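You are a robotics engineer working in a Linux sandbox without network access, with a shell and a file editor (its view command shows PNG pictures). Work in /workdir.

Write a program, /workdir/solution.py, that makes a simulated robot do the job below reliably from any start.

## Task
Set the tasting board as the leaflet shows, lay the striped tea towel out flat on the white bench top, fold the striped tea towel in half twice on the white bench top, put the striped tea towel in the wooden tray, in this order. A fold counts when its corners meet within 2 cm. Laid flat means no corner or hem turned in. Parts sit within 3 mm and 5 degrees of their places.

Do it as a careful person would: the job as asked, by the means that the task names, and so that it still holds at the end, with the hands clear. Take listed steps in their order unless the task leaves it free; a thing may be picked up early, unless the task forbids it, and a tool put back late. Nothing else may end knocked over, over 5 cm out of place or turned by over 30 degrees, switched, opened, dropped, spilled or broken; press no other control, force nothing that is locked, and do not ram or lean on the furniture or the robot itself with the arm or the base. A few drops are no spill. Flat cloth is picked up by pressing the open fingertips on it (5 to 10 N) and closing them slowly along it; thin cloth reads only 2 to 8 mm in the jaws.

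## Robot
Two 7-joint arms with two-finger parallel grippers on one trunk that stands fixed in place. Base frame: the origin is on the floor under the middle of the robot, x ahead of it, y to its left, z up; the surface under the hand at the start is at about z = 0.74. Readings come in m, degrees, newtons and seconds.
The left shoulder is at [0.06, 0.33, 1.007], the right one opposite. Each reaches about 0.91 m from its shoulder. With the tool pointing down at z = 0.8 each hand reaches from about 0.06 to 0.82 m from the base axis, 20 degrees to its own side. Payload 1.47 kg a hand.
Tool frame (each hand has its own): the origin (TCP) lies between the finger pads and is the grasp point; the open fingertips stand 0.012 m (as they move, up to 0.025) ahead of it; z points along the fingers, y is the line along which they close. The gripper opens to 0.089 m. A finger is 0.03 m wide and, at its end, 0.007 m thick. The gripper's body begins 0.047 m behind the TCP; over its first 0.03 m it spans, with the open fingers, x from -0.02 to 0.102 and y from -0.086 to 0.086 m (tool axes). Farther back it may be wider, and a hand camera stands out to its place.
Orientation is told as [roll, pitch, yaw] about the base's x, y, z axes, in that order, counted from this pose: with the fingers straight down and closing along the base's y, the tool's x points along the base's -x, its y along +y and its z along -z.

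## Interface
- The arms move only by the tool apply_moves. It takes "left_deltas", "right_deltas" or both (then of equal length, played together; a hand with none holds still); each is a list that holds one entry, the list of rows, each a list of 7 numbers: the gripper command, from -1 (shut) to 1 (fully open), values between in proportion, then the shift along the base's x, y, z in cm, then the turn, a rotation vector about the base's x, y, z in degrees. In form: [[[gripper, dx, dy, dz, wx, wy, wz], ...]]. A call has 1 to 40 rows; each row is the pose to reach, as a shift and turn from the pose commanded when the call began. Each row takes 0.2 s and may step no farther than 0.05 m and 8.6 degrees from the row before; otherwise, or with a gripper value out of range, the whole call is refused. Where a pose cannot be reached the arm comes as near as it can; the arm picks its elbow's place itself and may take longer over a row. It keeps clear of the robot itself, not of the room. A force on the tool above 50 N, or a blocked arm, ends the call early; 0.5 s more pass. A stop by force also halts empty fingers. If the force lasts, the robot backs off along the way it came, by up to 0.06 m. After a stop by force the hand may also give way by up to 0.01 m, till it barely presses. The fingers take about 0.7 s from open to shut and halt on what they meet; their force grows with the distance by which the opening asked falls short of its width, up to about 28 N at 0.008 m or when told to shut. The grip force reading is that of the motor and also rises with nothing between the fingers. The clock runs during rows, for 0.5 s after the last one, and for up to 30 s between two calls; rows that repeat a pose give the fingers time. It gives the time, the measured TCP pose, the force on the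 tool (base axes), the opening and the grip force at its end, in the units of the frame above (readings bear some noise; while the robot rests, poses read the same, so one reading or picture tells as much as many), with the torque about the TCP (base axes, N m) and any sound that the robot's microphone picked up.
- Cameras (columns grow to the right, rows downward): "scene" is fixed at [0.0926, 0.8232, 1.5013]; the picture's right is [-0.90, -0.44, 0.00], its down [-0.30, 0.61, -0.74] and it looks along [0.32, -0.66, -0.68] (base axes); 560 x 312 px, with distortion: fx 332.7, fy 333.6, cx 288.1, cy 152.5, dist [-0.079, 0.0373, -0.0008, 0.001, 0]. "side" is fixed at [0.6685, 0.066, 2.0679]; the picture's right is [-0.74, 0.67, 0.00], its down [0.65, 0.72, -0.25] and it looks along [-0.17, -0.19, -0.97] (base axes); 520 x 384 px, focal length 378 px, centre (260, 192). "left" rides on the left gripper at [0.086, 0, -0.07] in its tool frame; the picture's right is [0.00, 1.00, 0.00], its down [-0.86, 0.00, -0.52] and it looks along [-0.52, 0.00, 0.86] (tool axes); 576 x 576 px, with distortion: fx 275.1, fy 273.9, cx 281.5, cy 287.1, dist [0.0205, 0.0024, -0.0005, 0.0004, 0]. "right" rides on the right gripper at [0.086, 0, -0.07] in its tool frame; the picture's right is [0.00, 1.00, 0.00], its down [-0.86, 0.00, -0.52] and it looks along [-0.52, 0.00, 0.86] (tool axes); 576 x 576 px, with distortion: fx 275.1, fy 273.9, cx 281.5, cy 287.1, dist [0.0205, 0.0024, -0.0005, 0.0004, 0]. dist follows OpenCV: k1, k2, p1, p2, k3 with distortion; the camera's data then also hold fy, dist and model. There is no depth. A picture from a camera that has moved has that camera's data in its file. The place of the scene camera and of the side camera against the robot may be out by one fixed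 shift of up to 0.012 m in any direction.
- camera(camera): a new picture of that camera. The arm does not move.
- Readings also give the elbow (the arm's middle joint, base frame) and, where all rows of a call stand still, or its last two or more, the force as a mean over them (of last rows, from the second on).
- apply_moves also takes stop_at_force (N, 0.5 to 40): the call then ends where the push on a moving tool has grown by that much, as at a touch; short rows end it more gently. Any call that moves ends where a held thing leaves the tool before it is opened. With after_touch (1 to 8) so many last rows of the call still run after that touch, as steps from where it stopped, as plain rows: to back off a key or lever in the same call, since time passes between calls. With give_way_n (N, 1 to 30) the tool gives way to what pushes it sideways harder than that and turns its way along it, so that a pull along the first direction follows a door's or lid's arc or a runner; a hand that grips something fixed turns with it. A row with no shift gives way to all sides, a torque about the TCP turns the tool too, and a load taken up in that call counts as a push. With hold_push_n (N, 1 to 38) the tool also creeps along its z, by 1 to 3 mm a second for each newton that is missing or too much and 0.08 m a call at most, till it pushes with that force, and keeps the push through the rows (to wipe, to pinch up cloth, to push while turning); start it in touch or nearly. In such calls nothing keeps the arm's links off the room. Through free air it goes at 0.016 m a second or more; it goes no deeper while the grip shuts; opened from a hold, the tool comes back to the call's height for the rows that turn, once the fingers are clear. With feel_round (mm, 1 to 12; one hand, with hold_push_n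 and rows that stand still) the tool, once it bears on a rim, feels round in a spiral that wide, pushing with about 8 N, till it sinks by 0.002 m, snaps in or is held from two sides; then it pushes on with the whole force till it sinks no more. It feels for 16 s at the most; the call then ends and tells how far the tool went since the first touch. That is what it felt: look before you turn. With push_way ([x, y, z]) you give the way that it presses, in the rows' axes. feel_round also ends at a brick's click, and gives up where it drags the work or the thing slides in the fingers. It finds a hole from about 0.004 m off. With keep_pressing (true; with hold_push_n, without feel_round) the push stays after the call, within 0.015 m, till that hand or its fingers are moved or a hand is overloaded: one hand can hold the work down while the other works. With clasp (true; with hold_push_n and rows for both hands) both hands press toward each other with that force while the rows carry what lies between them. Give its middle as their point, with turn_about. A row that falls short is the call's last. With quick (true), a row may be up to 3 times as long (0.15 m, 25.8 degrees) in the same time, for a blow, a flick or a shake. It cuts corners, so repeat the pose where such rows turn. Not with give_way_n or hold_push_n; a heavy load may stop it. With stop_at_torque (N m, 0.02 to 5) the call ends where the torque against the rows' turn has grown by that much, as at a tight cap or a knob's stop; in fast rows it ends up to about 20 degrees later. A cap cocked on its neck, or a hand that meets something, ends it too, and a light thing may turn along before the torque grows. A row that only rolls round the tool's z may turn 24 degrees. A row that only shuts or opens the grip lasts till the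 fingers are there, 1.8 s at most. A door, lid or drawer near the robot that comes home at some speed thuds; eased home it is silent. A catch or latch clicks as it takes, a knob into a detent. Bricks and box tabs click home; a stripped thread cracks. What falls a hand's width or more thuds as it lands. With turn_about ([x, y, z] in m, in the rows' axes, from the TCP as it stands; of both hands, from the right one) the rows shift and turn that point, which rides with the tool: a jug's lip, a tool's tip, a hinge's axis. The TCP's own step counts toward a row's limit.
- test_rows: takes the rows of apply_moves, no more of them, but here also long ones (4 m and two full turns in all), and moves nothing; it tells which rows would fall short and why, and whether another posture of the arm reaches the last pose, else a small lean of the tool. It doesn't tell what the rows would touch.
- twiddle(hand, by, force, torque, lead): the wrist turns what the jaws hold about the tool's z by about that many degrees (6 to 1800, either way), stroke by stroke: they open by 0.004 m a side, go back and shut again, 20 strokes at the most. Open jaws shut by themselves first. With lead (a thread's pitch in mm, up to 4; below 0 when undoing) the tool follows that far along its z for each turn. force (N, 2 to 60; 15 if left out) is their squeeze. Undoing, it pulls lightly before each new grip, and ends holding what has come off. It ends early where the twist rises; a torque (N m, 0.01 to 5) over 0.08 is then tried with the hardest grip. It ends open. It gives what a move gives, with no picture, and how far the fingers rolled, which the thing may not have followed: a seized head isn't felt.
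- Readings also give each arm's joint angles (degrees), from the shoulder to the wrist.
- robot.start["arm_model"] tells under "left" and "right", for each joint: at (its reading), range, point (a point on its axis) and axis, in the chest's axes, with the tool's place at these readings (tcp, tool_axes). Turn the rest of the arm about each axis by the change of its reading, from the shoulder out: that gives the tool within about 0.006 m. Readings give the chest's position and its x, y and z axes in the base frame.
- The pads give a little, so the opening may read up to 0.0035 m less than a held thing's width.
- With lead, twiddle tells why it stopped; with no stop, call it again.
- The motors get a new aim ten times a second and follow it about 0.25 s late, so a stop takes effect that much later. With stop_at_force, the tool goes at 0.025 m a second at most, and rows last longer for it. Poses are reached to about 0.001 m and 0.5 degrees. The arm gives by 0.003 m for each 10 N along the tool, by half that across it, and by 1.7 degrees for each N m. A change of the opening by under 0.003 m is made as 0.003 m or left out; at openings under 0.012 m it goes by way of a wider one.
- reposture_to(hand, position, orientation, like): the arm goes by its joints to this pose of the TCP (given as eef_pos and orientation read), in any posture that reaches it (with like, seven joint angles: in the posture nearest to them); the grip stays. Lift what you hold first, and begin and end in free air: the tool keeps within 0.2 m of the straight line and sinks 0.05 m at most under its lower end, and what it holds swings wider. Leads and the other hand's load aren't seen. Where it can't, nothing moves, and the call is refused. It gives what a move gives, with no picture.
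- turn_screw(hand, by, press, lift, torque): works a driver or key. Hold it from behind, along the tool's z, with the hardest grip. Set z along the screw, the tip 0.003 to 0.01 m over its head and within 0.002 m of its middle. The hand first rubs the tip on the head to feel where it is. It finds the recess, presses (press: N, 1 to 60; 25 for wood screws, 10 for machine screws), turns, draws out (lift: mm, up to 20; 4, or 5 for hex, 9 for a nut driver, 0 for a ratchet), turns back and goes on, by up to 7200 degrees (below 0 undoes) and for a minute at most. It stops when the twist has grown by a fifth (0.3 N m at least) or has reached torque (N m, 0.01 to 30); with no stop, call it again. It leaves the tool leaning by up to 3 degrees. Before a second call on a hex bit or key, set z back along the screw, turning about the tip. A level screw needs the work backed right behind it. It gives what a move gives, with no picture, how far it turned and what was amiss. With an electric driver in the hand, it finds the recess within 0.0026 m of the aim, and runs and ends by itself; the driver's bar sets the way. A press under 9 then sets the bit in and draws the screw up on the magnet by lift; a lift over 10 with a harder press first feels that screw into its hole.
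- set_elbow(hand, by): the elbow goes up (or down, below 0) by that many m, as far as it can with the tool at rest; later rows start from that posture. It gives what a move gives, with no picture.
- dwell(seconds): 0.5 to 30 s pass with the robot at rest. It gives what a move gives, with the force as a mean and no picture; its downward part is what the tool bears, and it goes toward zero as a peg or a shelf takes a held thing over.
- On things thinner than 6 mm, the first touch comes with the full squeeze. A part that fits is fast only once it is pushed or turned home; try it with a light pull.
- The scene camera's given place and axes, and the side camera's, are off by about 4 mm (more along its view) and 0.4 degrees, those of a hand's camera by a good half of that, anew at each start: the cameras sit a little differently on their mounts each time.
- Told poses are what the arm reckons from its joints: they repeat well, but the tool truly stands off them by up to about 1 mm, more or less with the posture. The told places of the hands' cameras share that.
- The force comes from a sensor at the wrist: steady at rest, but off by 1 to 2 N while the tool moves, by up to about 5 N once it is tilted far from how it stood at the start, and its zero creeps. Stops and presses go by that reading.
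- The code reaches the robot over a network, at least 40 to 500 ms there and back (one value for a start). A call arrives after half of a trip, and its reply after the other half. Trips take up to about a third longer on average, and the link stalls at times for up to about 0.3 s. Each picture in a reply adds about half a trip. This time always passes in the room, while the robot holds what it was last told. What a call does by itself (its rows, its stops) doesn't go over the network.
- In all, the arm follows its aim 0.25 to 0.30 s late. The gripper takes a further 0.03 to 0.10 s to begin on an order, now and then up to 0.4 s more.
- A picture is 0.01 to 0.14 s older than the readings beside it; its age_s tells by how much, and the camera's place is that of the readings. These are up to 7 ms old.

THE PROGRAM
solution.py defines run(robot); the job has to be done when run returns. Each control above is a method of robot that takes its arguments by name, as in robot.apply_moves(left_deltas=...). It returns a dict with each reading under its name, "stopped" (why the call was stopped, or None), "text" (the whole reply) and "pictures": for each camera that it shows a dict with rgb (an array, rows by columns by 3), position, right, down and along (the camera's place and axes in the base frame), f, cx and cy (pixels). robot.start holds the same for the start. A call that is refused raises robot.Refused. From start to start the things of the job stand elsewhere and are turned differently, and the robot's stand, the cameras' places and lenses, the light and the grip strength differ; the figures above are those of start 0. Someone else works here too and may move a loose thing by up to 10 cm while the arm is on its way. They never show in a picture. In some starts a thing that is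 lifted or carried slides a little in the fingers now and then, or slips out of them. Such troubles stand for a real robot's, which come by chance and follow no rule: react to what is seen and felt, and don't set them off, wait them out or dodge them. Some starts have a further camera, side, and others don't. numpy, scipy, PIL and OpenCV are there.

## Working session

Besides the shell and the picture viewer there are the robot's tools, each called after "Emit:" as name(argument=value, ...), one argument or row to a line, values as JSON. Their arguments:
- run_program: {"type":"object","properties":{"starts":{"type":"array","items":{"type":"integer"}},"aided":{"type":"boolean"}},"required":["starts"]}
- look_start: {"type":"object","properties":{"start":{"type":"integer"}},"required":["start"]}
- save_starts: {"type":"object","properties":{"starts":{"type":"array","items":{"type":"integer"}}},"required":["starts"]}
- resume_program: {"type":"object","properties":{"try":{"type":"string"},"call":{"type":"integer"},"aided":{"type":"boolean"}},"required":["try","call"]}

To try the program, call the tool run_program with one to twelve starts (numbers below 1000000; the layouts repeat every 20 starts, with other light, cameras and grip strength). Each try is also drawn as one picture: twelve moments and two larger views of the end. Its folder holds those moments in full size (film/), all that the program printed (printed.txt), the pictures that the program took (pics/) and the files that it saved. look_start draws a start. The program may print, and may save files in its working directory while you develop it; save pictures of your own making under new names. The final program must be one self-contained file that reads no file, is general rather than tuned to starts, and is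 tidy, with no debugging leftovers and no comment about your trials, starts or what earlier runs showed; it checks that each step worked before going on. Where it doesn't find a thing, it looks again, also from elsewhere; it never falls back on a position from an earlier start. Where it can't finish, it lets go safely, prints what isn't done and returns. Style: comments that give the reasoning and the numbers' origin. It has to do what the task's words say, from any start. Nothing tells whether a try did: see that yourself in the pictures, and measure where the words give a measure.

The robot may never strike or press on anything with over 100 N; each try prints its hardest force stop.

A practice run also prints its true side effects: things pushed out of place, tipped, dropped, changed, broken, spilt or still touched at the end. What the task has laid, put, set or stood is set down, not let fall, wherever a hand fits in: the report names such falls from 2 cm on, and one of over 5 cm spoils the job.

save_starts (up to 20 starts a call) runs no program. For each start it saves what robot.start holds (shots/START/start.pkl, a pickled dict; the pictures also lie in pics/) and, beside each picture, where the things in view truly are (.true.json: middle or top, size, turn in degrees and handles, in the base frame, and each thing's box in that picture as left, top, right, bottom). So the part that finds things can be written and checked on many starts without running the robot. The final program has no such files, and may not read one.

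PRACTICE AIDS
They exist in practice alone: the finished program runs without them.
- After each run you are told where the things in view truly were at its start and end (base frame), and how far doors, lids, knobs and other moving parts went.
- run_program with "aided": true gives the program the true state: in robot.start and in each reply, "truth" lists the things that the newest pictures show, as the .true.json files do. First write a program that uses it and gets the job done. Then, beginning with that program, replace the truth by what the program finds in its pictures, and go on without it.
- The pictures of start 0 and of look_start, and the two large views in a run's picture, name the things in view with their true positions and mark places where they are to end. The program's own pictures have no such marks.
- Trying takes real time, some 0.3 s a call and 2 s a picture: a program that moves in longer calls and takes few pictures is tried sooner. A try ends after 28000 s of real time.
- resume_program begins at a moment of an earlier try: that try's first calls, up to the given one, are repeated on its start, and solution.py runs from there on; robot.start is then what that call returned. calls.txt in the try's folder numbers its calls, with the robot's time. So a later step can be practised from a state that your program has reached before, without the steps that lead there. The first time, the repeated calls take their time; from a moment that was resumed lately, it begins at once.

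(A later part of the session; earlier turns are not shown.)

```bash
cd /workdir && cp -r src dev/src_089 && cat src/40_board.py
```

```text
# ---------------------------------------------------------------------------- the tasting board

# The leaflet: the cup into the large recess, the lid onto it, a bowl into each small recess.
# width: where the fingers take the part; grip_z: the TCP's height over its foot, which puts
# the pads on the cup's wall, the lid's knob and the bowl's rim; seat: the circle that takes
# it, whose own foot is at seat_z; foot_z: where the part's foot comes to rest, as felt.
Step = namedtuple("Step", "kind width grip_z seat seat_z foot_z")
SET_CUP = Step(CUP, 0.057, 0.058, LARGE_RECESS, BOARD_Z, BOARD_Z - 0.007)
SET_LID = Step(LID, 0.016, 0.043, CUP_MOUTH, SET_CUP.foot_z, SET_CUP.foot_z + 0.049)
SET_BOWL = Step(BOWL, 0.056, 0.044, SMALL_RECESS, BOARD_Z, BOARD_Z - 0.006)
# A seat has 1 mm of play, and the board may shift by 2 mm as a part slides in. A part that
# rides on the seat's edge is 6 mm too high as well, which the slanting view adds 3 mm for.
IN_PLACE = 0.0033
HOME = 0.0022   # a seated part bears within 1 mm of its height; on the edge it is 3 to 6 mm above


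class BoardSetter:
    """Sets the parts on the board with the left hand, on whose side they stand."""

    def __init__(self, bench):
        self.bench, self.arms = bench, bench.arms
        self.seats = {}       # the free ones, by their kind
        self.placed = []
        self.taken_at = []    # the poses at which parts have left the bench

    def run(self):
        self.calibrate()
        for step in (SET_CUP, SET_LID, SET_BOWL, SET_BOWL, SET_BOWL):
            self.set_part(step)

    @property
    def hand(self):
        return self.arms.pose["left"]

    def go(self, *poses, **options):
        return self.arms.move({"left": list(poses)}, **options)

    def look_at_board(self, turn, z):
        old = self.bench.board
        pic = self.bench.look_at("left", old.xy, z, mid_yaw("left", old.xy) + turn)
        self.bench.board = find_board(pic) or old
        return pic

    def on_board(self, pic, kind, foot_z):
        board = self.bench.board
        return [xy for xy in find_rings(pic, kind, foot_z, board.xy, 0.2) if board.beside(xy) < 0.01]

    def calibrate(self):
        """Sees the four recesses from four sides and two heights, to learn the camera's mount."""
        views = []
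        for turn, z in 2 * ((-120, 1.0), (-40, 0.89), (40, 1.0), (120, 0.89), (80, 0.95), (0, 0.92)):
            pic = self.look_at_board(turn, z)
            large = self.on_board(pic, LARGE_RECESS, BOARD_Z)[:1]
            small = self.on_board(pic, SMALL_RECESS, BOARD_Z)[:3]
            if len(large + small) == 4:
                middle = np.mean(large + small, 0)
                small.sort(key=lambda xy: (heading(xy - middle) - heading(large[0] - middle)) % 360)
                spots = np.array(large + small)
                if views and np.abs(spots - views[-1][1]).max() > 0.018:   # the board was moved
                    views = []
                views.append((pic, spots))
            if len(views) == 4:
                self.arms.mount["left"], spots = fit_mount(views, BOARD_Z)
                self.seats = {LARGE_RECESS: [spots[0]], SMALL_RECESS: list(spots[1:])}
                log('mount',self.arms.mount['left'])
                return
        raise Failed("the board's recesses were not found")

    def set_part(self, step):
        for _ in range(12):
            part = self.choose(step)
            if self.take(step, part):
                if part.foot_z > BENCH_Z:
                    self.put_back(step)   # it stood askew; the flat bench rights it
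                elif self.put(step):
                    return
            self.review(step)
        raise Failed(f"the {step.kind.name} is not in its place")

    def review(self, step):
        """After a mishap: looks where the board, its parts and its free seats are now."""
        for turn in (0, 70, -70, 130, -130):
            before = self.bench.board.xy
            pic = self.look_at_board(turn, 0.98)
            if dist(before, self.bench.board.xy) > 0.015:
                for part in self.placed:
                    guess = part.xy + self.bench.board.xy - before
                    part.xy = min(self.on_board(pic, part.kind, part.foot_z) or [guess],
                                  key=lambda xy: dist(xy, guess))
            self.bench.parts = [p for p in self.bench.parts if p.foot_z == BENCH_Z] + self.placed
            self.bench.note_parts(pic)
            strays = [xy for xy in self.on_board(pic, step.kind, step.foot_z + 0.003)
                      if all(p.kind is not step.kind or dist(p.xy, xy) > 0.02 for p in self.placed)]
            for xy in strays:
                self.bench.note(Part(step.kind, xy, step.foot_z + 0.003))
            self.seats[step.seat] = self.on_board(pic, step.seat, step.seat_z)
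            if strays or self.seats[step.seat]:
                return

    def choose(self, step):
        """The part of this kind nearest to the board, which clears the way for the rest."""
        if not self.bench.all_parts_seen():
            for pic in self.bench.left_views():
                if self.bench.all_parts_seen() or self.right_bowl(pic):
                    break
        parts = [p for p in self.bench.parts if p.kind is step.kind and p not in self.placed]
        if not parts:
            raise Failed(f"no {step.kind.name} was found")
        return min(parts, key=lambda p: dist(p.xy, self.bench.board.xy))

    def right_bowl(self, pic):
        """Stands up a bowl that this picture shows on its side. True if there was one."""
        for patch in green_patches(pic):
            if patch[0] > self.bench.edge and self.bench.clearance(np.array([[*patch, BENCH_Z]])) > 0.015:
                for turn in (0, 80, -80, 145, -145):
                    self.bench.travel({"left": Pose(patch, 0.9, mid_yaw("left", patch) + turn)}, 2)
                    found = find_tipped_bowl(self.arms.picture("left"), patch)
                    if found:
                        return self.stand_up(*found)
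        return False

    def stand_up(self, rim, way):
        """Takes a tipped bowl across its rim, and leans the hand over till the bowl is upright."""
        step, best = SET_BOWL, (-0.004, None, None)
        for yaw in (wind("left", rim, heading(way) + flip) for flip in (0, 180)):
            for lean in (30, 20, 40, 10, 50):
                grasp = Pose(rim, TIPPED_RIM_Z + 0.004, yaw, -lean * way, step.width + 0.022)
                upright = grasp.but(z=BENCH_Z + step.grip_z, lean=(TIPPED_DEGREES - lean) * way, gap=0.0)
                points = np.vstack([hand_points(grasp), hand_points(upright.but(gap=grasp.gap))])
                room = min(self.bench.clearance(points), points[:, 2].min() - BENCH_Z, 0.005)
                if (room > best[0] and abs(yaw - mid_yaw("left", rim)) < 150
                        and all(NEAREST < stretch("left", p) < FARTHEST for p in (grasp, upright))):
                    best = (room, grasp, upright)
        _, grasp, upright = best
        log('STAND UP',rim,heading(way),grasp and (grasp.yaw,grasp.lean))
        if grasp is None:
            raise Failed("the hand cannot get at a tipped bowl")
        if self.grasp(step, grasp):
            self.go(grasp.but(z=upright.z + 0.012, gap=0.0), upright.but(z=upright.z + 0.015),
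                    step=0.01, turn=5.0)
            self.lower(upright)
            self.let_go(step, Part(BOWL, rim, BENCH_Z)); near(self.arms,BOWL,rim)
        return True

    def grasp_pose(self, step, part):
        """The grasp with most room round the hand; it leans only about the line of closing."""
        best = (-np.inf, None)
        for yaw in mid_yaw("left", part.xy) + np.arange(-135.0, 136.0, 15.0):
            for pitch in (0, 8, -8, 16, -16, 24, -24):
                pose = Pose(part.xy, part.foot_z + step.grip_z, yaw, pitch * direction(yaw),
                            step.width + 0.018)
                if all(NEAREST < stretch("left", pose.but(z=pose.z + up)) < FARTHEST for up in (0, 0.06)):
                    room = min(self.bench.clearance(hand_points(pose), part), 0.02)
                    score = room - 0.0006 * abs(pitch) - 0.00001 * abs(yaw - self.hand.yaw)
                    if room > -0.004 and score > best[0]:
                        best = (score, pose)
        if best[1] is None:
            raise Failed(f"the hand cannot get at the {step.kind.name}")
        return best[1]

    def see_again(self, part):
        """Corrects the part's place from a new picture, or forgets the part if it isn't there."""
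        pic = self.arms.picture("left")
        self.bench.parts = [p for p in self.bench.parts if p is not part]
        found = find_rings(pic, part.kind, part.foot_z, part.xy, 0.05)
        self.bench.note_parts(pic, part.xy, 0.17)
        if found:
            part.xy = found[0]
            self.bench.note(part)
        return bool(found)

    def grasp(self, step, pose):
        """Goes down round the part and shuts the fingers. True if they hold its width."""
        above = pose.but(z=pose.z + 0.04)
        if dist(self.hand.pos, above.pos) > 0.03:
            self.bench.travel({"left": above})
        self.go(above, rest=1)
        if self.go(pose, step=0.008, stop_at_force=4):
            self.arms.grip({"left": 0.0})
            if abs(self.arms.gap("left") - step.width) < 0.005:
                return True
            self.arms.grip({"left": pose.gap})
        self.go(above)
        log('MISSED',step.kind.name)
        return False

    def take(self, step, part):
        """Grips the part; one on the bench is first seen once more from just above."""
        pose = self.grasp_pose(step, part)
        for _ in range(3 if part.foot_z == BENCH_Z else 0):
            self.bench.travel({"left": pose.but(z=pose.z + 0.05, gap=FULL_GAP)}, rest=2)
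            if not self.see_again(part):
                return False
            if dist(part.xy, pose.xy) < 0.012:
                # Seen from here, a rim's rounded lip reads 0.7 mm too far from the camera.
                pose = pose.but(xy=part.xy - 0.0007 * direction(pose.yaw))
                break
            pose = self.grasp_pose(step, part)
        if part.foot_z == BENCH_Z:
            self.taken_at.append(pose)
        self.bench.parts.remove(part)
        return self.grasp(step, pose)

    def load(self, step, pose):
        """Points on the hand and on the part in it."""
        rim = [(*(pose.xy + 0.03 * way), pose.z - step.grip_z + up)
               for way in AROUND[::6] for up in (0.0, step.kind.rim)]
        return np.vstack([hand_points(pose.but(gap=step.width)), rim])

    def lowest(self, step, pose):
        """The pose, raised till hand and part clear everything by 11 mm."""
        for z in np.arange(pose.z, 1.0, 0.005):
            if self.bench.clearance(self.load(step, pose.but(z=z))) > 0.011:
                break
        return pose.but(z=z)

    def carry(self, step, goal):
        """Carries the part low, round things rather than over them, so that a slip is no fall."""
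        start = self.hand
        floor = BENCH_Z + step.grip_z + 0.008
        pitch = start.lean @ direction(start.yaw)
        count = int(max(dist(start.xy, goal.xy) / 0.02, abs(start.yaw - goal.yaw) / 7.0)) + 2
        routes = []
        for bow in (0.0, 0.05, -0.05, 0.1, -0.1):
            route = []
            for t in np.linspace(0.0, 1.0, count):
                pose = start.toward(goal, t)
                aside = bow * np.sin(np.pi * t) * left_of(unit(goal.xy - start.xy))
                route.append(self.lowest(step, Pose(pose.xy + aside, floor, pose.yaw,
                                                    pitch * direction(pose.yaw), 0.0)))
            if bow == 0.0 or all(p.xy[0] > self.bench.edge + 0.04
                                 and NEAREST < stretch("left", p) < FARTHEST for p in route):
                routes.append((np.mean([p.z for p in route]) + 0.05 * abs(bow), route))
        route = min(routes, key=lambda r: r[0])[1]
        heights = np.array([p.z for p in route[:-1]] + [goal.z])
        route = [p.but(z=heights[max(i - 1, 0):i + 2].max()) for i, p in enumerate(route)]
        self.go(*route, goal, step=0.016, turn=6.0, rest=2)
        if abs(self.arms.gap("left") - step.width) < 0.008:
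            return True
        log('LOST',self.arms.gap('left'))
        self.arms.grip({"left": step.width + 0.014})
        return False

    def lower(self, pose):
        """Lowers the part till it bears. Gives how far above the pose that is."""
        self.go(pose.but(z=self.hand.z), step=0.02, rest=1)
        if self.go(pose.but(z=min(pose.z + 0.009, self.hand.z)), step=0.005, stop_at_force=3):
            self.go(pose.but(z=pose.z - 0.01), step=0.0015, stop_at_force=3)
        log('touch',self.hand.z-pose.z)
        return self.hand.z - pose.z

    def feel_in(self, pose):
        """Lowers the part into its seat, which has 1 mm of play. Gives how high it stays."""
        first = self.lower(pose)
        if HOME < first < 0.009:   # on the seat's edge, unless it has sunk in the fingers
            for way in AROUND[::12]:
                self.go(self.hand.but(z=pose.z + first + 0.009))
                if self.lower(pose.but(xy=pose.xy + 0.0016 * way)) < HOME:
                    break
        return self.hand.z - pose.z

    def let_go(self, step, part):
        """Opens and draws back to where the camera sees the part. True if it does."""
        self.arms.grip({"left": step.width + 0.014})
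        z = part.foot_z + step.grip_z
        self.go(self.hand.but(z=z + 0.045), self.hand.but(z=z + 0.055, gap=FULL_GAP), step=0.02, rest=2)
        return self.see_again(part)

    def put_back(self, step, sunk=0.0):
        """Stands the held part where some part has stood, but well in from the bench's edge."""
        held = step._replace(grip_z=step.grip_z + sunk)
        pitch = self.hand.lean @ direction(self.hand.yaw)
        poses = [Pose((max(p.xy[0], self.bench.edge + 0.06), p.xy[1] + aside), BENCH_Z + held.grip_z,
                      p.yaw, pitch * direction(p.yaw), 0.0)
                 for p in self.taken_at for aside in (0.0, 0.03, 0.06)]
        pose = max(poses, key=lambda p: min(self.bench.clearance(self.load(held, p)), 0.02)
                   - 0.02 * dist(p.xy, self.hand.xy) - (not NEAREST < stretch("left", p) < FARTHEST))
        self.go(self.lowest(held, self.hand), step=0.01)
        if self.carry(held, self.lowest(held, pose.but(z=pose.z + 0.012))):
            self.lower(pose)
            self.let_go(step, Part(step.kind, pose.xy, BENCH_Z))

    def seat_poses(self, step, seat, shunned):
        """Poses to set the part down from and to see the seat from, past the part; not at the shunned yaws."""
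        pitch = self.hand.lean @ direction(self.hand.yaw)
        z = step.foot_z + step.grip_z
        best = (-np.inf, None, None)
        for yaw in mid_yaw("left", seat) + np.arange(-135.0, 136.0, 7.5):
            down = Pose(seat, z, yaw, pitch * direction(yaw), 0.0)
            view = self.lowest(step, down.but(xy=seat + (step.seat.edge + 0.02) * direction(yaw),
                                              z=z + 0.03))
            if NEAREST < stretch("left", down) and stretch("left", view) < FARTHEST:
                points = hand_points(down.but(gap=step.width + 0.014))
                room = min(self.bench.clearance(points[points[:, 2] > BOARD_Z + 0.005]), 0.012)
                score = (room - 0.08 * (view.z - z) - 0.00001 * abs(yaw - self.hand.yaw)
                         - 0.008 * sum(abs(wrap(yaw - other)) < 50 for other in shunned))
                best = max(best, (score, down, view), key=lambda b: b[0])
        if best[1] is None:
            raise Failed("the board is out of reach")
        return best[1:]

    def put(self, step):
        """Sets the held part on a seat, the farthest first. True if it is seen to sit there."""
        seats = self.seats[step.seat]
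        if not seats:
            return self.put_back(step)
        seat = max(seats, key=lambda s: dist(s, self.hand.xy))
        found, shunned = [], []
        while not found and len(shunned) < 3:   # from some sides, the light hides a seat's edge
            down, view = self.seat_poses(step, seat, shunned)
            if not self.carry(step, view):
                return False
            found = find_rings({**self.arms.picture("left"), "gap": FULL_GAP}, step.seat, step.seat_z, seat, 0.04)
            shunned.append(view.yaw)
        if not found or dist(found[0], seat) > 0.012:
            log('PUT BACK',found)
            return self.put_back(step)
        # Two measures that agree are better than one; if they don't, the board has shifted.
        spot = (found[0] + seat) / 2 if dist(found[0], seat) < 0.002 else found[0]
        too_high = self.feel_in(down.but(xy=spot))
        if too_high > HOME:
            log('TOO HIGH'); near(self.arms,step.kind,self.hand.xy)
            return self.put_back(step, too_high)
        part = Part(step.kind, spot, step.foot_z)
        ok=self.let_go(step, part); log('PUT',step.kind.name,ok,part.xy-spot,'seat moved',found[0]-seat); near(self.arms,step.kind,self.hand.xy)
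        if not ok or dist(part.xy, spot) > IN_PLACE:
            return False
        self.placed.append(part)
        self.seats[step.seat] = [s for s in seats if s is not seat]
        if step is SET_CUP:
            self.seats[CUP_MOUTH] = [spot]
        return True
```

```bash
cd /workdir && cat src/20_camera.py src/30_room.py; head -8 src/35_bench.py; grep -n "log(\|near(\|dlook\|dwhich\|dhang\|dcorners\|snap(\|big(\|wide(\|rel\b\|PAR\|tsum" src/*.py | grep -v "^src/80\|^src/40" | cut -c1-110
```

```text
# ---------------------------------------------------------------------------- pictures

def project(pic, points):
    """Pixels of base-frame points (OpenCV's lens model); NaN behind the camera."""
    d = np.asarray(points, float) - pic["position"]
    depth = d @ pic["along"]
    depth = np.where(depth > 1e-3, depth, np.nan)
    x, y = (d @ pic["right"]) / depth, (d @ pic["down"]) / depth
    if pic.get("dist") is not None:
        k1, k2, p1, p2, k3 = pic["dist"]
        r2 = x * x + y * y
        gain = 1 + r2 * (k1 + r2 * (k2 + r2 * k3))
        x, y = (x * gain + 2 * p1 * x * y + p2 * (r2 + 2 * x * x),
                y * gain + p1 * (r2 + 2 * y * y) + 2 * p2 * x * y)
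    return np.stack([pic["cx"] + pic["f"] * x, pic["cy"] + pic.get("fy", pic["f"]) * y], -1)


def camera_axes(pic):
    return np.column_stack([pic["right"], pic["down"], pic["along"]])


def remounted(pic, mount):
    """The picture with its camera shifted (m) and turned (rad) by mount, in its own axes."""
    right, down, along = (camera_axes(pic) @ Rotation.from_rotvec(mount[3:]).as_matrix()).T
    return {**pic, "position": pic["position"] + camera_axes(pic) @ mount[:3],
            "right": right, "down": down, "along": along}


def fit_mount(views, z):
    """How the camera sits on its mount, and where some spots at height z truly are.

    Each view is a picture and where it puts the spots; the right mount makes the views agree.
    """
    def places(mount):
        for pic, spots in views:
            true = remounted(pic, mount)
            rays = np.column_stack([spots, np.full(len(spots), z)]) - pic["position"]
            rays = rays @ camera_axes(pic) @ camera_axes(true).T
            yield true["position"][:2] + rays[:, :2] * (z - true["position"][2]) / rays[:, 2:]

    def disagreement(mount):
        seen = np.array(list(places(mount)))
        # Spots are good to 0.4 mm; the mount is said to be off by 2.5 mm and 0.25 degrees.
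        return np.concatenate([(seen - seen.mean(0)).ravel() / 0.0004,
                               mount[:3] / 0.0025, mount[3:] / np.radians(0.25)])

    mount = least_squares(disagreement, np.zeros(6), x_scale=0.002, loss="soft_l1").x
    return mount, np.mean(list(places(mount)), 0)


def unobstructed(pic, uv):
    """Pixels of a hand camera that its fingers, what they hold and the gripper leave free."""
    u, v = uv[..., 0], uv[..., 1]
    if pic["gap"] > 0.08:
        free = (v < 330) | ((u > 192) & (u < 374) & (v < 495))
    else:
        free = v < 296
    return free & (u > 1) & (u < 574) & (v > 1)


class Plan:
    """A hand camera's picture redrawn as seen from straight above, true to scale at height z.

    Rows run along x and columns along y. The colours are divided by the bench top's, which
    takes out the light and the colour cast.
    """

    def __init__(self, pic, z, centre=None, reach=0.45, cell=0.001):
        if centre is None:
            centre = pic["position"][:2] + 0.12 * unit(pic["along"][:2])
        self.pic, self.z, self.cell = pic, z, cell
        self.low = np.asarray(centre, float) - reach
        xs, ys = (np.arange(a, a + 2 * r, cell) for a, r in zip(self.low, np.broadcast_to(reach, 2)))
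        self.xy = np.stack(np.meshgrid(xs, ys, indexing="ij"), -1)
        uv = project(pic, np.dstack([self.xy, np.full(self.xy.shape[:2], z)]))
        uv = np.nan_to_num(uv, nan=-9.0).astype(np.float32)
        self.seen = unobstructed(pic, uv)
        self.colour = cv2.remap(balanced(pic), uv[..., 0], uv[..., 1], cv2.INTER_LINEAR,
                                borderMode=cv2.BORDER_REPLICATE)

    def sample(self, image, xy):
        """The image's values at base-frame places, from the nearest cell."""
        index = np.rint((np.asarray(xy) - self.low) / self.cell).astype(int)
        return image[np.clip(index[..., 0], 0, image.shape[0] - 1),
                     np.clip(index[..., 1], 0, image.shape[1] - 1)]

    def disc(self, diameter):
        size = 2 * int(diameter / self.cell / 2) + 1
        return cv2.getStructuringElement(cv2.MORPH_ELLIPSE, (size, size))

    def closed(self, mask, diameter):
        return cv2.morphologyEx(mask.astype(np.uint8), cv2.MORPH_CLOSE, self.disc(diameter)) > 0

    def opened(self, mask, diameter):
        return cv2.morphologyEx(mask.astype(np.uint8), cv2.MORPH_OPEN, self.disc(diameter)) > 0

    def outlines(self, mask):
        """Each blob's outline in base-frame metres, the largest blob first."""
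        found, _ = cv2.findContours(mask.astype(np.uint8), cv2.RETR_EXTERNAL, cv2.CHAIN_APPROX_NONE)
        found = sorted(found, key=cv2.contourArea, reverse=True)
        return [self.low + self.cell * c[:, 0, ::-1] for c in found]

    def filled(self, outline):
        mask = np.zeros(self.seen.shape, np.uint8)
        cells = np.rint((outline - self.low) / self.cell).astype(np.int32)[:, ::-1]
        return cv2.fillPoly(mask, [np.ascontiguousarray(cells)], 1) > 0

    def shows_all(self, outline):
        """Whether the picture shows some 5 mm all round this outline."""
        round_it = outline[:, None] + 0.005 * np.array([[1, 0], [-1, 0], [0, 1], [0, -1]])
        inside = (round_it > self.low).all() and (round_it < self.xy[-1, -1]).all()
        return bool(inside and self.sample(self.seen, round_it).all())


def balanced(pic):
    """The picture divided by the bench top's colour: the commonest bright, nearly grey one."""
    if "balanced" not in pic:
        rgb = pic["rgb"].astype(np.float32) + 1.0
        pixels = rgb[:296:3, ::3].reshape(-1, 3)
        tint = pixels[:, 2] / pixels[:, 0]
        grey = pixels[(tint > 0.62) & (tint < 1.25)]
        grey = grey if len(grey) > 500 else pixels
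        bright = grey[grey.sum(1) >= np.percentile(grey.sum(1), 55)]
        pic["balanced"] = rgb / np.median(bright, axis=0)
    return pic["balanced"]


def area_of(outline):
    return cv2.contourArea(outline.astype(np.float32))


# ---------------------------------------------------------------------------- the bench

BENCH_Z = 0.74
CLEAR_Z = 0.87                     # a TCP this high has its fingers above the lidded cup
CAMERA_OUT, CAMERA_UP = 0.086, 0.07
# Sizes as the hand cameras measure them.
BOARD_SIDE, BOARD_Z = 0.149, BENCH_Z + 0.018
TRAY_SIZE, TRAY_FLOOR_Z, TRAY_RIM_Z, TRAY_WALL = (0.225, 0.28), BENCH_Z + 0.005, BENCH_Z + 0.025, 0.008


class Block:
    """An upright obstacle: a rectangle, grown by a radius, up to a height."""

    def __init__(self, xy, top, size=(0.0, 0.0), yaw=0.0, radius=0.0):
        self.xy, self.size = np.array(xy, float), np.array(size, float)
        self.top, self.yaw, self.radius = top, yaw, radius

    @classmethod
    def round_outline(cls, outline, top):
        """The smallest block round an outline; its yaw is that of its shorter side."""
        xy, size, yaw = cv2.minAreaRect((1000 * outline).astype(np.float32))
        yaw += 90.0 if size[0] > size[1] else 0.0
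        return cls(np.array(xy) / 1000, top, np.sort(size) / 1000, (yaw + 90.0) % 180.0 - 90.0)

    @property
    def axes(self):
        return np.array([direction(self.yaw), direction(self.yaw + 90.0)])

    @property
    def corners(self):
        return self.xy + (np.array([(-1, -1), (1, -1), (1, 1), (-1, 1)]) * self.size / 2) @ self.axes

    def beside(self, xy):
        """Level distance of places from the block; below zero inside it."""
        out = np.abs((np.asarray(xy)[..., :2] - self.xy) @ self.axes.T) - self.size / 2
        return (np.linalg.norm(np.maximum(out, 0), axis=-1) + np.minimum(out.max(-1), 0)
                - self.radius)

    def clearance(self, points):
        return np.maximum(self.beside(points), points[..., 2] - self.top).min()


def dark_wood(plan):
    red, _, blue = np.moveaxis(plan.colour, -1, 0)
    return plan.opened((red < 0.62) & (blue < 0.42) & (red > 1.15 * blue) & plan.seen, 0.004)


def find_board(pic):
    plan = Plan(pic, BOARD_Z, cell=0.0015)
    for outline in plan.outlines(dark_wood(plan))[:4]:
        block = Block.round_outline(outline, BOARD_Z)
        # A slanting view adds up to 18 mm of the board's side to its top.
        if (np.abs(block.size - BOARD_SIDE - 0.006) < 0.014).all() and plan.shows_all(outline):
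            return block
    return None


def find_tray(pic):
    """The tray, and whether all of it shows."""
    plan = Plan(pic, TRAY_RIM_Z, cell=0.0015)
    red, green, blue = np.moveaxis(plan.colour, -1, 0)
    wood = plan.opened((red > 1.6 * blue) & (green > 1.3 * blue) & (red > 0.3) & plan.seen, 0.005)
    for outline in plan.outlines(plan.closed(wood, 0.01))[:4]:
        block = Block.round_outline(cv2.convexHull(outline.astype(np.float32))[:, 0], TRAY_RIM_Z)
        if plan.shows_all(outline):
            if (np.abs(block.size - TRAY_SIZE) < 0.02).all():
                return block, True
        elif area_of(outline) > 0.015 and (block.size < np.add(TRAY_SIZE, 0.03)).all():
            return block, False
    return None, False


def find_front_edge(pic, tray):
    """The x of the bench's front edge: the first long colour step from the tray toward the robot."""
    near = tray.corners[:, 0].min()
    plan = Plan(pic, BENCH_Z, (near - 0.09, tray.xy[1] + 0.55), (0.09, 0.35), cell=0.002)
    step = np.abs(np.log(plan.colour[3:] / plan.colour[:-3])).sum(2)
    seen = plan.seen[3:] & plan.seen[:-3]
    steps = np.array([np.median(s[ok]) if ok.sum() > 100 else 0.0 for s, ok in zip(step, seen)])
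    clear = np.flatnonzero(steps > 0.25)   # the edge makes 0.4 or more, a row of parts up to 0.15
    return plan.xy[clear[-1], 0, 0] + 0.001 if len(clear) else None


def find_leaflet(pic, board):
    """The leaning card behind the board as four steps, told by its prints of the board."""
    plan = Plan(pic, BENCH_Z, board.xy + (0.28, 0.0), (0.17, 0.3), cell=0.002)
    prints = [o for o in plan.outlines(dark_wood(plan))
              if 0.001 < area_of(o) < 0.03 and board.beside(o).min() > 0.02]
    if not prints:
        return None
    # The card has a blank margin round its prints, is 0.42 wide, 0.265 high and 0.19 deep.
    front, right = np.vstack(prints).min(0) - (0.035, 0.04)
    return [Block((front + back + 0.15, right + 0.25), BENCH_Z + up, (0.3, 0.5))
            for back, up in ((0.0, 0.06), (0.04, 0.13), (0.09, 0.19), (0.13, 0.27))]


# ---------------------------------------------------------------------------- round things

# edge: radius of the sharpest circle in a picture, at height rim over the thing's foot;
# outward: whether the picture gets brighter (or, if green, greener) outward across it.
Kind = namedtuple("Kind", "name edge rim outward green height")
CUP = Kind("brewing cup", 0.0254, 0.056, 1, False, 0.056)
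CUP_MOUTH = Kind("cup's mouth", 0.029, 0.055, -1, False, 0.056)   # its outer edge, over dark wood
LID = Kind("lid", 0.0295, 0.009, -1, False, 0.029)
BOWL = Kind("bowl", 0.0248, 0.038, 1, True, 0.038)
LARGE_RECESS = Kind("large recess", 0.025, 0.0, 1, False, 0.0)
SMALL_RECESS = Kind("small recess", 0.0171, 0.0, 1, False, 0.0)


def channel(colour, green):
    if green:
        return 3 * np.log(colour[..., 1] / np.sqrt(colour[..., 0] * colour[..., 2]))
    return np.log(colour.sum(-1))


def pixel_size(pic, xy, z):
    return dist(pic["position"], (*xy, z)) / pic["f"]


def fit_ring(pic, kind, xy, z):
    """Middle and radius of the kind's edge near xy, and the share of the circle that fits."""
    steps = np.arange(-0.004, 0.0041, 0.00025)
    radius, scatter = kind.edge, max(0.0004, 0.0001 + 0.35 * pixel_size(pic, xy, z))
    for _ in range(3):
        places = xy + AROUND[:, None] * (radius + steps)[:, None]
        uv = project(pic, np.dstack([places, np.full(places.shape[:2], z)]))
        uv = np.nan_to_num(uv, nan=-9.0).astype(np.float32)
        profiles = channel(cv2.remap(balanced(pic), uv[..., 0], uv[..., 1], cv2.INTER_LINEAR,
                                     borderMode=cv2.BORDER_REPLICATE), kind.green)
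        slope = kind.outward * cv2.GaussianBlur(np.gradient(profiles, axis=1), (9, 3), 1.5)
        weight = np.maximum(slope - 0.6 * slope.max(1, keepdims=True), 0) + 1e-9
        out = weight @ steps / weight.sum(1)
        clear = slope.max(1) > 0.004
        if clear.sum() < 18:
            return xy, radius, 0.0
        design = np.column_stack([AROUND, np.ones(len(AROUND))])[clear]
        fit = least_squares(lambda p: (design @ p - out[clear]) / scatter, np.zeros(3),
                            x_scale=0.001, loss="cauchy")
        xy, radius = xy + fit.x[:2], radius + fit.x[2]
    return xy, radius, np.sum(np.abs(fit.fun) < 2.0) / len(AROUND)


def looks_like(plan, kind, xy):
    """Tells the kinds apart by their colours on circles inside and outside the edge."""
    def colour(out):
        return np.median(plan.sample(plan.colour, xy + AROUND * (kind.edge + out)), 0)

    inside, outside = colour(-0.004), colour(0.0015)
    if kind is BOWL:      # a green rim
        return channel(outside, True) > 0.15 and inside.mean() > 0.25
    if kind is CUP:       # a white rim round a shaded hollow
        return channel(outside, True) < 0.1 and 0.2 < inside.mean() < 0.87 * outside.mean() > 0.5
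    if kind is LID:       # a white disc with no hollow
        return colour(-0.009).mean() > max(0.6, 0.8 * colour(-0.002).mean(), 1.06 * colour(0.003).mean())
    if kind is CUP_MOUTH:
        return inside.mean() > outside.mean()
    return inside.mean() < 0.88 * outside.mean() < 0.55 and outside[0] > 1.1 * outside[2]   # wood


def find_rings(pic, kind, foot_z, centre=None, reach=0.45):
    """The middles of all things of this kind that stand at foot_z, the clearest first."""
    plan = Plan(pic, foot_z + kind.rim, centre, reach)
    image = cv2.GaussianBlur(channel(plan.colour, kind.green), (0, 0), 0.8)
    gx, gy = np.gradient(image)
    # Only the way of each slope counts, once it is clearly above the grain (2 % a mm).
    scale = kind.outward * plan.seen / (np.hypot(gx, gy) + 0.02)
    half = int(kind.edge / plan.cell) + 3
    kx, ky = np.mgrid[-half:half + 1, -half:half + 1].astype(np.float32)
    band = np.exp(-0.5 * (np.hypot(kx, ky) - kind.edge / plan.cell) ** 2 / 0.5)
    band /= band.sum() * kind.edge / plan.cell
    score = (cv2.filter2D((gx * scale).astype(np.float32), -1, kx * band)
             + cv2.filter2D((gy * scale).astype(np.float32), -1, ky * band))
    peaks = (score > 0.3) & (score == cv2.dilate(score, np.ones((31, 31), np.uint8)))
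    # Chance marks make up two thirds of a circle at most; less will do where one is expected.
    expected = reach < 0.06
    found, enough = [], 0.5 if expected else 0.67
    for xy in plan.xy[peaks][np.argsort(-score[peaks])][:10]:
        xy, radius, share = fit_ring(pic, kind, xy, plan.z)
        # Blur draws an edge in by up to a pixel, a colour edge by up to two.
        slack = 0.0006 + (2.0 if kind.green else 0.8) * pixel_size(pic, xy, plan.z)
        if (share > enough and abs(radius - kind.edge) < slack
                and (expected and share > 0.8 or looks_like(plan, kind, xy))
                and all(dist(xy, other) > 0.02 for other in found)):
            found.append(xy)
    return found


# A bowl on its side rests on its foot and its belly.
TIPPED_DEGREES, TIPPED_RIM_Z = 60.0, BENCH_Z + 0.0325


def green_patches(pic):
    plan = Plan(pic, BENCH_Z + 0.025, cell=0.0015)
    green = plan.opened((channel(plan.colour, True) > 0.2) & plan.seen, 0.01)
    return [o.mean(0) for o in plan.outlines(green) if area_of(o) > 0.0006]


def find_tipped_bowl(pic, patch):
    """The middle of the rim of a bowl on its side, and the level way in which it opens."""
    fits = []
    for way in AROUND[::2]:
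        # Turning the camera about the supposed rim makes that rim a level ring.
        rim = np.append(patch + 0.018 * way, TIPPED_RIM_Z)
        turn = Rotation.from_rotvec([*(-TIPPED_DEGREES * left_of(way)), 0.0], degrees=True)
        eye = turn.apply(pic["position"] - rim)
        if unit(eye)[2] > 0.5:
            turned = {**pic, "position": rim + eye, "balanced": balanced(pic),
                      **{k: turn.apply(pic[k]) for k in ("right", "down", "along")}}
            for xy in find_rings(turned, BOWL, rim[2] - BOWL.rim, rim[:2], 0.05)[:1]:
                sight = turn.inv().apply(np.append(xy, rim[2]) - turned["position"])
                xy_true = (pic["position"] + sight * (rim - pic["position"])[2] / sight[2])[:2]
                fits.append((fit_ring(turned, BOWL, xy, rim[2])[2], xy_true, way))
    share, xy, way = max(fits, key=lambda f: f[0], default=(0.0, None, None))
    return (xy, way) if share > 0.7 else None


class Part:
    def __init__(self, kind, xy, foot_z):
        self.kind, self.xy, self.foot_z = kind, xy, foot_z

    @property
    def block(self):
src/30_room.py:79:    step = np.abs(np.log(plan.colour[3:] / plan.colour[:-3])).sum(2)
src/30_room.py:114:        return 3 * np.log(colour[..., 1] / np.sqrt(colour[..., 0] * colour[..., 2]))
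src/30_room.py:115:    return np.log(colour.sum(-1))
src/60_cloth.py:10:PARKED = {"left": Pose((0.33, 0.55), 1.02, 200), "right": Pose((0.36, -0.6), 1.02, 160)}
src/60_cloth.py:11:PARKED_JOINTS = [-40, -15, 0, 125, 0, 72, 0]   # the elbow straight above the line of the a
src/60_cloth.py:128:            log('pinched',*[self.arms.gap(h) for h in poses])
src/60_cloth.py:143:        log('s1',*[self.arms.reply[h+'_ft_torque'] for h in poses]); self.rel('s1'); big(s
src/60_cloth.py:146:        log('pinched',*[self.arms.gap(h) for h in poses]); self.rel('shut'); big(self.arms
src/60_cloth.py:169:            log('SLIPPED',*[self.arms.gap(h) for h in stations[0]])
src/60_cloth.py:219:        if dist(pose.xy, PARKED[hand].xy) > 0.01:
src/60_cloth.py:222:            self.bench.travel({hand: PARKED[hand]})
src/60_cloth.py:224:            self.arms.repose(hand, PARKED_JOINTS)
src/70_towel.py:51:        dlook(self,view)
src/70_towel.py:58:            if self.arms.reply['clock']>PAR['tmax']: break
src/70_towel.py:64:                    log('faults',np.round(1e3*view.drawn_in()))
src/70_towel.py:77:                log('EXC',e)
src/70_towel.py:95:                    log('WIPE',k,hand[0],lack)
src/70_towel.py:125:            log('HEM',lay.__name__); dwhich(self,left,right)
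src/70_towel.py:180:            log('take',hand[0],round(100*tip.match),'yaw',round(poses[hand].yaw)); dwhich(
src/70_towel.py:228:        log('trail',hand[0]); dlook(self,view)
src/70_towel.py:245:        self.hands.follow([line.but(span=0.49).holding(HANG_Z)], step=0.003, stop_at_force
src/70_towel.py:246:        log('span',Line.through(self.arms.pose,flips).span,*[h[0]+str(int(flips[h]))+'uc'[
src/70_towel.py:265:        dlook(self,view)
src/70_towel.py:278:            log('by place')
src/70_towel.py:311:        log('slide',shift[0],len(poses))
```

```bash
cd /workdir; ls; wc -l src/*.py; cat src/10_motion.py
```

```text
__pycache__
dev
mk.sh
pics
runs
shots
solution.py
src
start0
v
  274 src/10_motion.py
  131 src/20_camera.py
  216 src/30_room.py
  106 src/35_bench.py
  334 src/40_board.py
  137 src/50_towel_see.py
  224 src/60_cloth.py
  327 src/70_towel.py
  177 src/80_fold.py
 1926 total
from collections import namedtuple

import numpy as np
import cv2
from scipy.optimize import least_squares
from scipy.spatial.transform import Rotation

HANDS = ("left", "right")
SHOULDER = {"left": np.array([0.06, 0.33]), "right": np.array([0.06, -0.33])}
TOOL_DOWN = np.diag([-1.0, 1.0, -1.0])   # tool axes (columns) at orientation 0, 0, 0
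FULL_GAP = 0.089
NEAREST, FARTHEST = 0.14, 0.618          # stretch() with the elbow well inside its limits
AROUND = np.array([(np.cos(a), np.sin(a)) for a in np.radians(range(0, 360, 5))])


class Failed(Exception):
    """A step that could not be done, even after its retries."""


def unit(v):
    v = np.asarray(v, float)
    return v / max(np.linalg.norm(v), 1e-9)


def heading(v):
    return np.degrees(np.arctan2(v[1], v[0]))


def direction(degrees):
    return np.array([np.cos(np.radians(degrees)), np.sin(np.radians(degrees))])


def left_of(v):
    return np.array([-v[1], v[0]])


def wrap(degrees):
    return (degrees + 180.0) % 360.0 - 180.0


def dist(a, b):
    return float(np.linalg.norm(np.asarray(a, float) - b))


class Pose:
    """A hand's place, yaw, lean and opening.

    The yaw is not wrapped, so that it also says which way round the wrist turns. The lean is
    a level vector: the way in which the fingertips swing out of the vertical, in degrees.
    """

    def __init__(self, xy, z, yaw, lean=(0.0, 0.0), gap=FULL_GAP):
        self.xy = np.array(xy[:2], float)
        self.z, self.yaw, self.gap = float(z), float(yaw), float(gap)
        self.lean = np.array(lean, float)

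    def but(self, **changes):
        fields = dict(xy=self.xy, z=self.z, yaw=self.yaw, lean=self.lean, gap=self.gap)
        return Pose(**{**fields, **changes})

    def toward(self, other, t):
        return Pose(*(a + t * (b - a) for a, b in zip(self._fields(), other._fields())))

    def _fields(self):
        return self.xy, self.z, self.yaw, self.lean, self.gap

    @property
    def pos(self):
        return np.array([*self.xy, self.z])

    @property
    def rot(self):
        tilt = Rotation.from_rotvec([self.lean[1], -self.lean[0], 0.0], degrees=True)
        return tilt * Rotation.from_euler("z", self.yaw, degrees=True)

    @property
    def axes(self):
        return self.rot.as_matrix() @ TOOL_DOWN


def mid_yaw(hand, xy):
    """The yaw at which the last joint is mid-range: the camera side faces away from the shoulder."""
    return 180.0 + heading(np.asarray(xy[:2]) - SHOULDER[hand])


def wind(hand, xy, yaw):
    """The same yaw, wound so that the last joint has it within its range."""
    return mid_yaw(hand, xy) + wrap(yaw - mid_yaw(hand, xy))


def hand_balls(hand, pose):
    """Balls (x, y, z, radius) that cover a hand, its wrist and the near part of its forearm."""
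    jaw = pose.gap / 2
    # In tool axes, from the gripper's data and from side views of one hand by the other.
    balls = [(0.093, 0, -0.085, 0.022), (0.06, 0, -0.11, 0.014),      # camera and stalk
             (-0.04, 0, -0.105, 0.026),                               # box on the back
             (0, 0, -0.18, 0.045), (0, 0, -0.25, 0.055)]              # wrist
    for side in (1, -1):
        balls += [(0, side * (jaw + 0.005), 0.003, 0.018), (0, side * (jaw + 0.012), -0.035, 0.02),
                  (0, side * (jaw + 0.027), -0.07, 0.018),            # finger and knuckle
                  (0, side * 0.028, -0.076, 0.03), (0, side * 0.018, -0.13, 0.04)]   # body
    balls = np.array(balls)
    balls[:, :3] = pose.pos + balls[:, :3] @ pose.axes.T
    # The forearm comes from the shoulder's side and passes the wrist on its right.
    back = np.append(unit(SHOULDER[hand] - balls[4, :2]), 0.0)
    right, up = np.append(left_of(back), 0.0), np.array([0.0, 0.0, 1.0])
    arm = [balls[4, :3] + b * back + r * right + u * up
           for b, r, u in ((0.076, 0, 0), (0.076, 0.05, 0), (0.16, 0.04, 0.04), (0.24, 0, 0.07))]
    return np.vstack([balls, np.column_stack([arm, np.full(len(arm), 0.052)])])


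def room_between(left, right):
    """The narrowest gap between the two hands at these poses."""
    a, b = hand_balls("left", left), hand_balls("right", right)
    return (np.linalg.norm(a[:, None, :3] - b[:, :3], axis=2) - a[:, None, 3] - b[:, 3]).min()


def stretch(hand, pose):
    """How far the wrist's bend is from the shoulder; 0.645 m at most for a straight arm."""
    wrist = pose.pos - 0.247 * pose.axes[:, 2]
    return np.linalg.norm(wrist - np.append(SHOULDER[hand], 1.007)) - 0.076


def hand_points(pose):
    """Points on those parts of a hand that come nearest to things on the bench."""
    jaw, tip = pose.gap / 2, fingertip(pose.gap)
    finger = ((0.0, tip), (0.007, tip), (0.012, 0.0), (0.02, -0.02), (0.03, -0.035), (0.042, -0.047))
    points = [(x, side * (jaw + out), z) for out, z in finger
              for x in (-0.015, 0.0, 0.015) for side in (1, -1)]
    points += [(x, y, -0.06) for x in (-0.03, 0.03, 0.06, 0.085, 0.11) for y in (-0.025, 0.0, 0.025)]
    points += [(x, y, z) for x, y in 0.065 * AROUND[::6] for z in (-0.085, -0.2)]
    return pose.pos + np.array(points) @ pose.axes.T


def fingertip(gap):
    """How far the fingertips stand ahead of the TCP: 12 mm when open, 25 mm when near shut."""
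    return np.interp(gap, (0.03, 0.05, 0.07, FULL_GAP), (0.025, 0.024, 0.02, 0.012))


def in_reach(hand, pose, way=None):
    """The pose, leaned as little as will bring its wrist within the arm's range."""
    outward = unit(pose.xy - SHOULDER[hand])
    way = outward if way is None else np.asarray(way, float)
    if stretch(hand, pose) < NEAREST:
        way = -outward
    for degrees in range(0, 71, 2):
        leaned = pose.but(lean=pose.lean + degrees * way)
        if NEAREST <= stretch(hand, leaned) <= FARTHEST:
            break
    return leaned


class Arms:
    """Absolute moves on top of the robot's relative rows."""

    def __init__(self, robot):
        self.robot = robot
        self.reply = robot.start
        self.mount = {h: np.zeros(6) for h in HANDS}
        self.pose = {h: self.measured(h) for h in HANDS}

    def measured(self, hand):
        pos = self.reply[hand + "_eef_pos"]
        rot = Rotation.from_euler("xyz", self.reply[hand + "_orientation"], degrees=True)
        fingers = rot.apply([0.0, 0.0, -1.0])
        lean = unit(fingers[:2]) * np.degrees(np.arccos(np.clip(-fingers[2], -1, 1)))
        yaw = (Pose(pos, 0, 0, lean).rot.inv() * rot).as_euler("xyz", degrees=True)[2]
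        # The last joint's reading tells the winding; the two arms count it in mirrored senses.
        joint = self.reply[hand + "_joint angles"][6] * (1 if hand == "left" else -1)
        near = mid_yaw(hand, pos) + joint
        return Pose(pos, pos[2], near + wrap(yaw - near), lean, self.gap(hand))

    def gap(self, hand):
        return self.reply[hand + "_finger_gap"]

    def force(self, hand):
        return np.array(self.reply.get(hand + "_mean force") or self.reply[hand + "_force"])

    def _rows(self, paths):
        args = {}
        for hand, path in paths.items():
            start, rows, last = self.pose[hand], [], np.zeros(3)
            for pose in path:
                turn = (pose.rot * start.rot.inv()).as_rotvec(degrees=True)
                other = turn - 360.0 * unit(turn)   # the same turn, told the long way round
                last = turn if dist(turn, last) <= dist(other, last) else other
                grip = np.clip(2 * pose.gap / FULL_GAP - 1, -1, 1)
                rows.append([float(v) for v in (grip, *(100 * (pose.pos - start.pos)), *last)])
            args[hand + "_deltas"] = [rows]
        return args

    def play(self, paths, **options):
        """Plays one pose a row for each hand. True if every hand got to its last pose."""
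        count = len(next(iter(paths.values())))
        for first in range(0, count, 40):
            part = {h: p[first:first + 40] for h, p in paths.items()}
            self.reply = self.robot.apply_moves(**self._rows(part), **options)
            arrived = self.reply["stopped"] is None
            for hand, path in part.items():
                want, got = path[-1], self.measured(hand)
                # The hand trails its aim by up to 3 mm as a call ends; more means that the
                # robot has dropped the aim, and its rows then count from where the hand is.
                off = (dist(want.pos, got.pos) > 0.005
                       or (want.rot * got.rot.inv()).magnitude() > np.radians(3))
                if off or self.reply["stopped"] or "hold_push_n" in options:
                    want = got.but(gap=want.gap)
                self.pose[hand] = want
                arrived = arrived and not off
            if not arrived:
                return False
        return True

    def trace(self, ways, step=0.04, turn=8.0, rest=0):
        """Rows through each hand's waypoints, the hands in step, easing in and out."""
        ways = {h: [self.pose[h]] + (w if isinstance(w, list) else [w]) for h, w in ways.items()}
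        legs = len(next(iter(ways.values()))) - 1
        cost = [max(max(dist(w[i].pos, w[i + 1].pos) / step,
                        (abs(w[i].yaw - w[i + 1].yaw) + dist(w[i].lean, w[i + 1].lean)) / turn,
                        1e-3) for w in ways.values()) for i in range(legs)]
        marks = np.concatenate([[0.0], np.cumsum(cost)])
        count = int(np.ceil(marks[-1])) + (1 if marks[-1] > 0.5 else 0)
        speed = np.ones(count)
        speed[[0, -1]] = 0.5
        stations = np.interp(np.cumsum(speed) / speed.sum() * marks[-1], marks, range(legs + 1))
        paths = {}
        for hand, w in ways.items():
            legs_at = np.minimum(stations.astype(int), legs - 1)
            path = [w[i].toward(w[i + 1], s - i).but(gap=w[i + 1].gap)
                    for i, s in zip(legs_at, stations)]
            paths[hand] = path + [path[-1]] * rest
        return paths

    def move(self, ways, step=0.045, turn=8.0, rest=0, **options):
        """Follows the waypoints, unless that would bring the two hands together."""
        paths = self.trace(ways, step, turn, rest)
        count = len(next(iter(paths.values())))
        poses = {h: paths.get(h, [self.pose[h]] * count) for h in HANDS}
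        room = min(map(room_between, poses["left"], poses["right"]))
        if room < min(-0.005, room_between(self.pose["left"], self.pose["right"]) - 0.002):
            raise Failed("the hands would meet")
        return self.play(paths, **options)

    def settle(self, poses):
        """Brings hands in free air to within 0.3 mm of these poses' heights.

        After a press, the robot's aim lies a few millimetres beyond the pose that it told.
        """
        for _ in range(3):
            self.move(poses, rest=2)
            self.pose.update({h: self.pose[h].but(z=self.measured(h).z) for h in poses})
            if all(abs(self.pose[h].z - p.z) < 0.0003 for h, p in poses.items()):
                break

    def grip(self, gaps):
        """Moves the fingers alone; such a row lasts till they are there."""
        self.play({h: [self.pose[h].but(gap=gap)] * 2 for h, gap in gaps.items()})

    def elbow_is_out(self, hand):
        """With the elbow swung far out, the first joint meets its stop on inward reaches."""
        return abs(self.reply[hand + "_joint angles"][2]) > 40

    def repose(self, hand, joints):
        """Keeps the hand's pose, in the posture nearest to these joint angles."""
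        try:
            self.reply = self.robot.reposture_to(hand=hand, position=self.reply[hand + "_eef_pos"],
                                                 orientation=self.reply[hand + "_orientation"], like=joints)
        except self.robot.Refused:
            return   # nothing has moved, and the present posture mostly serves too
        self.pose[hand] = self.measured(hand)

    def picture(self, hand):
        pic = self.robot.camera(camera=hand)["pictures"][hand]
        pic = {**pic, **{k: np.array(pic[k], float) for k in ("position", "right", "down", "along")}}
        return {**remounted(pic, self.mount[hand]), "gap": self.gap(hand)}
```

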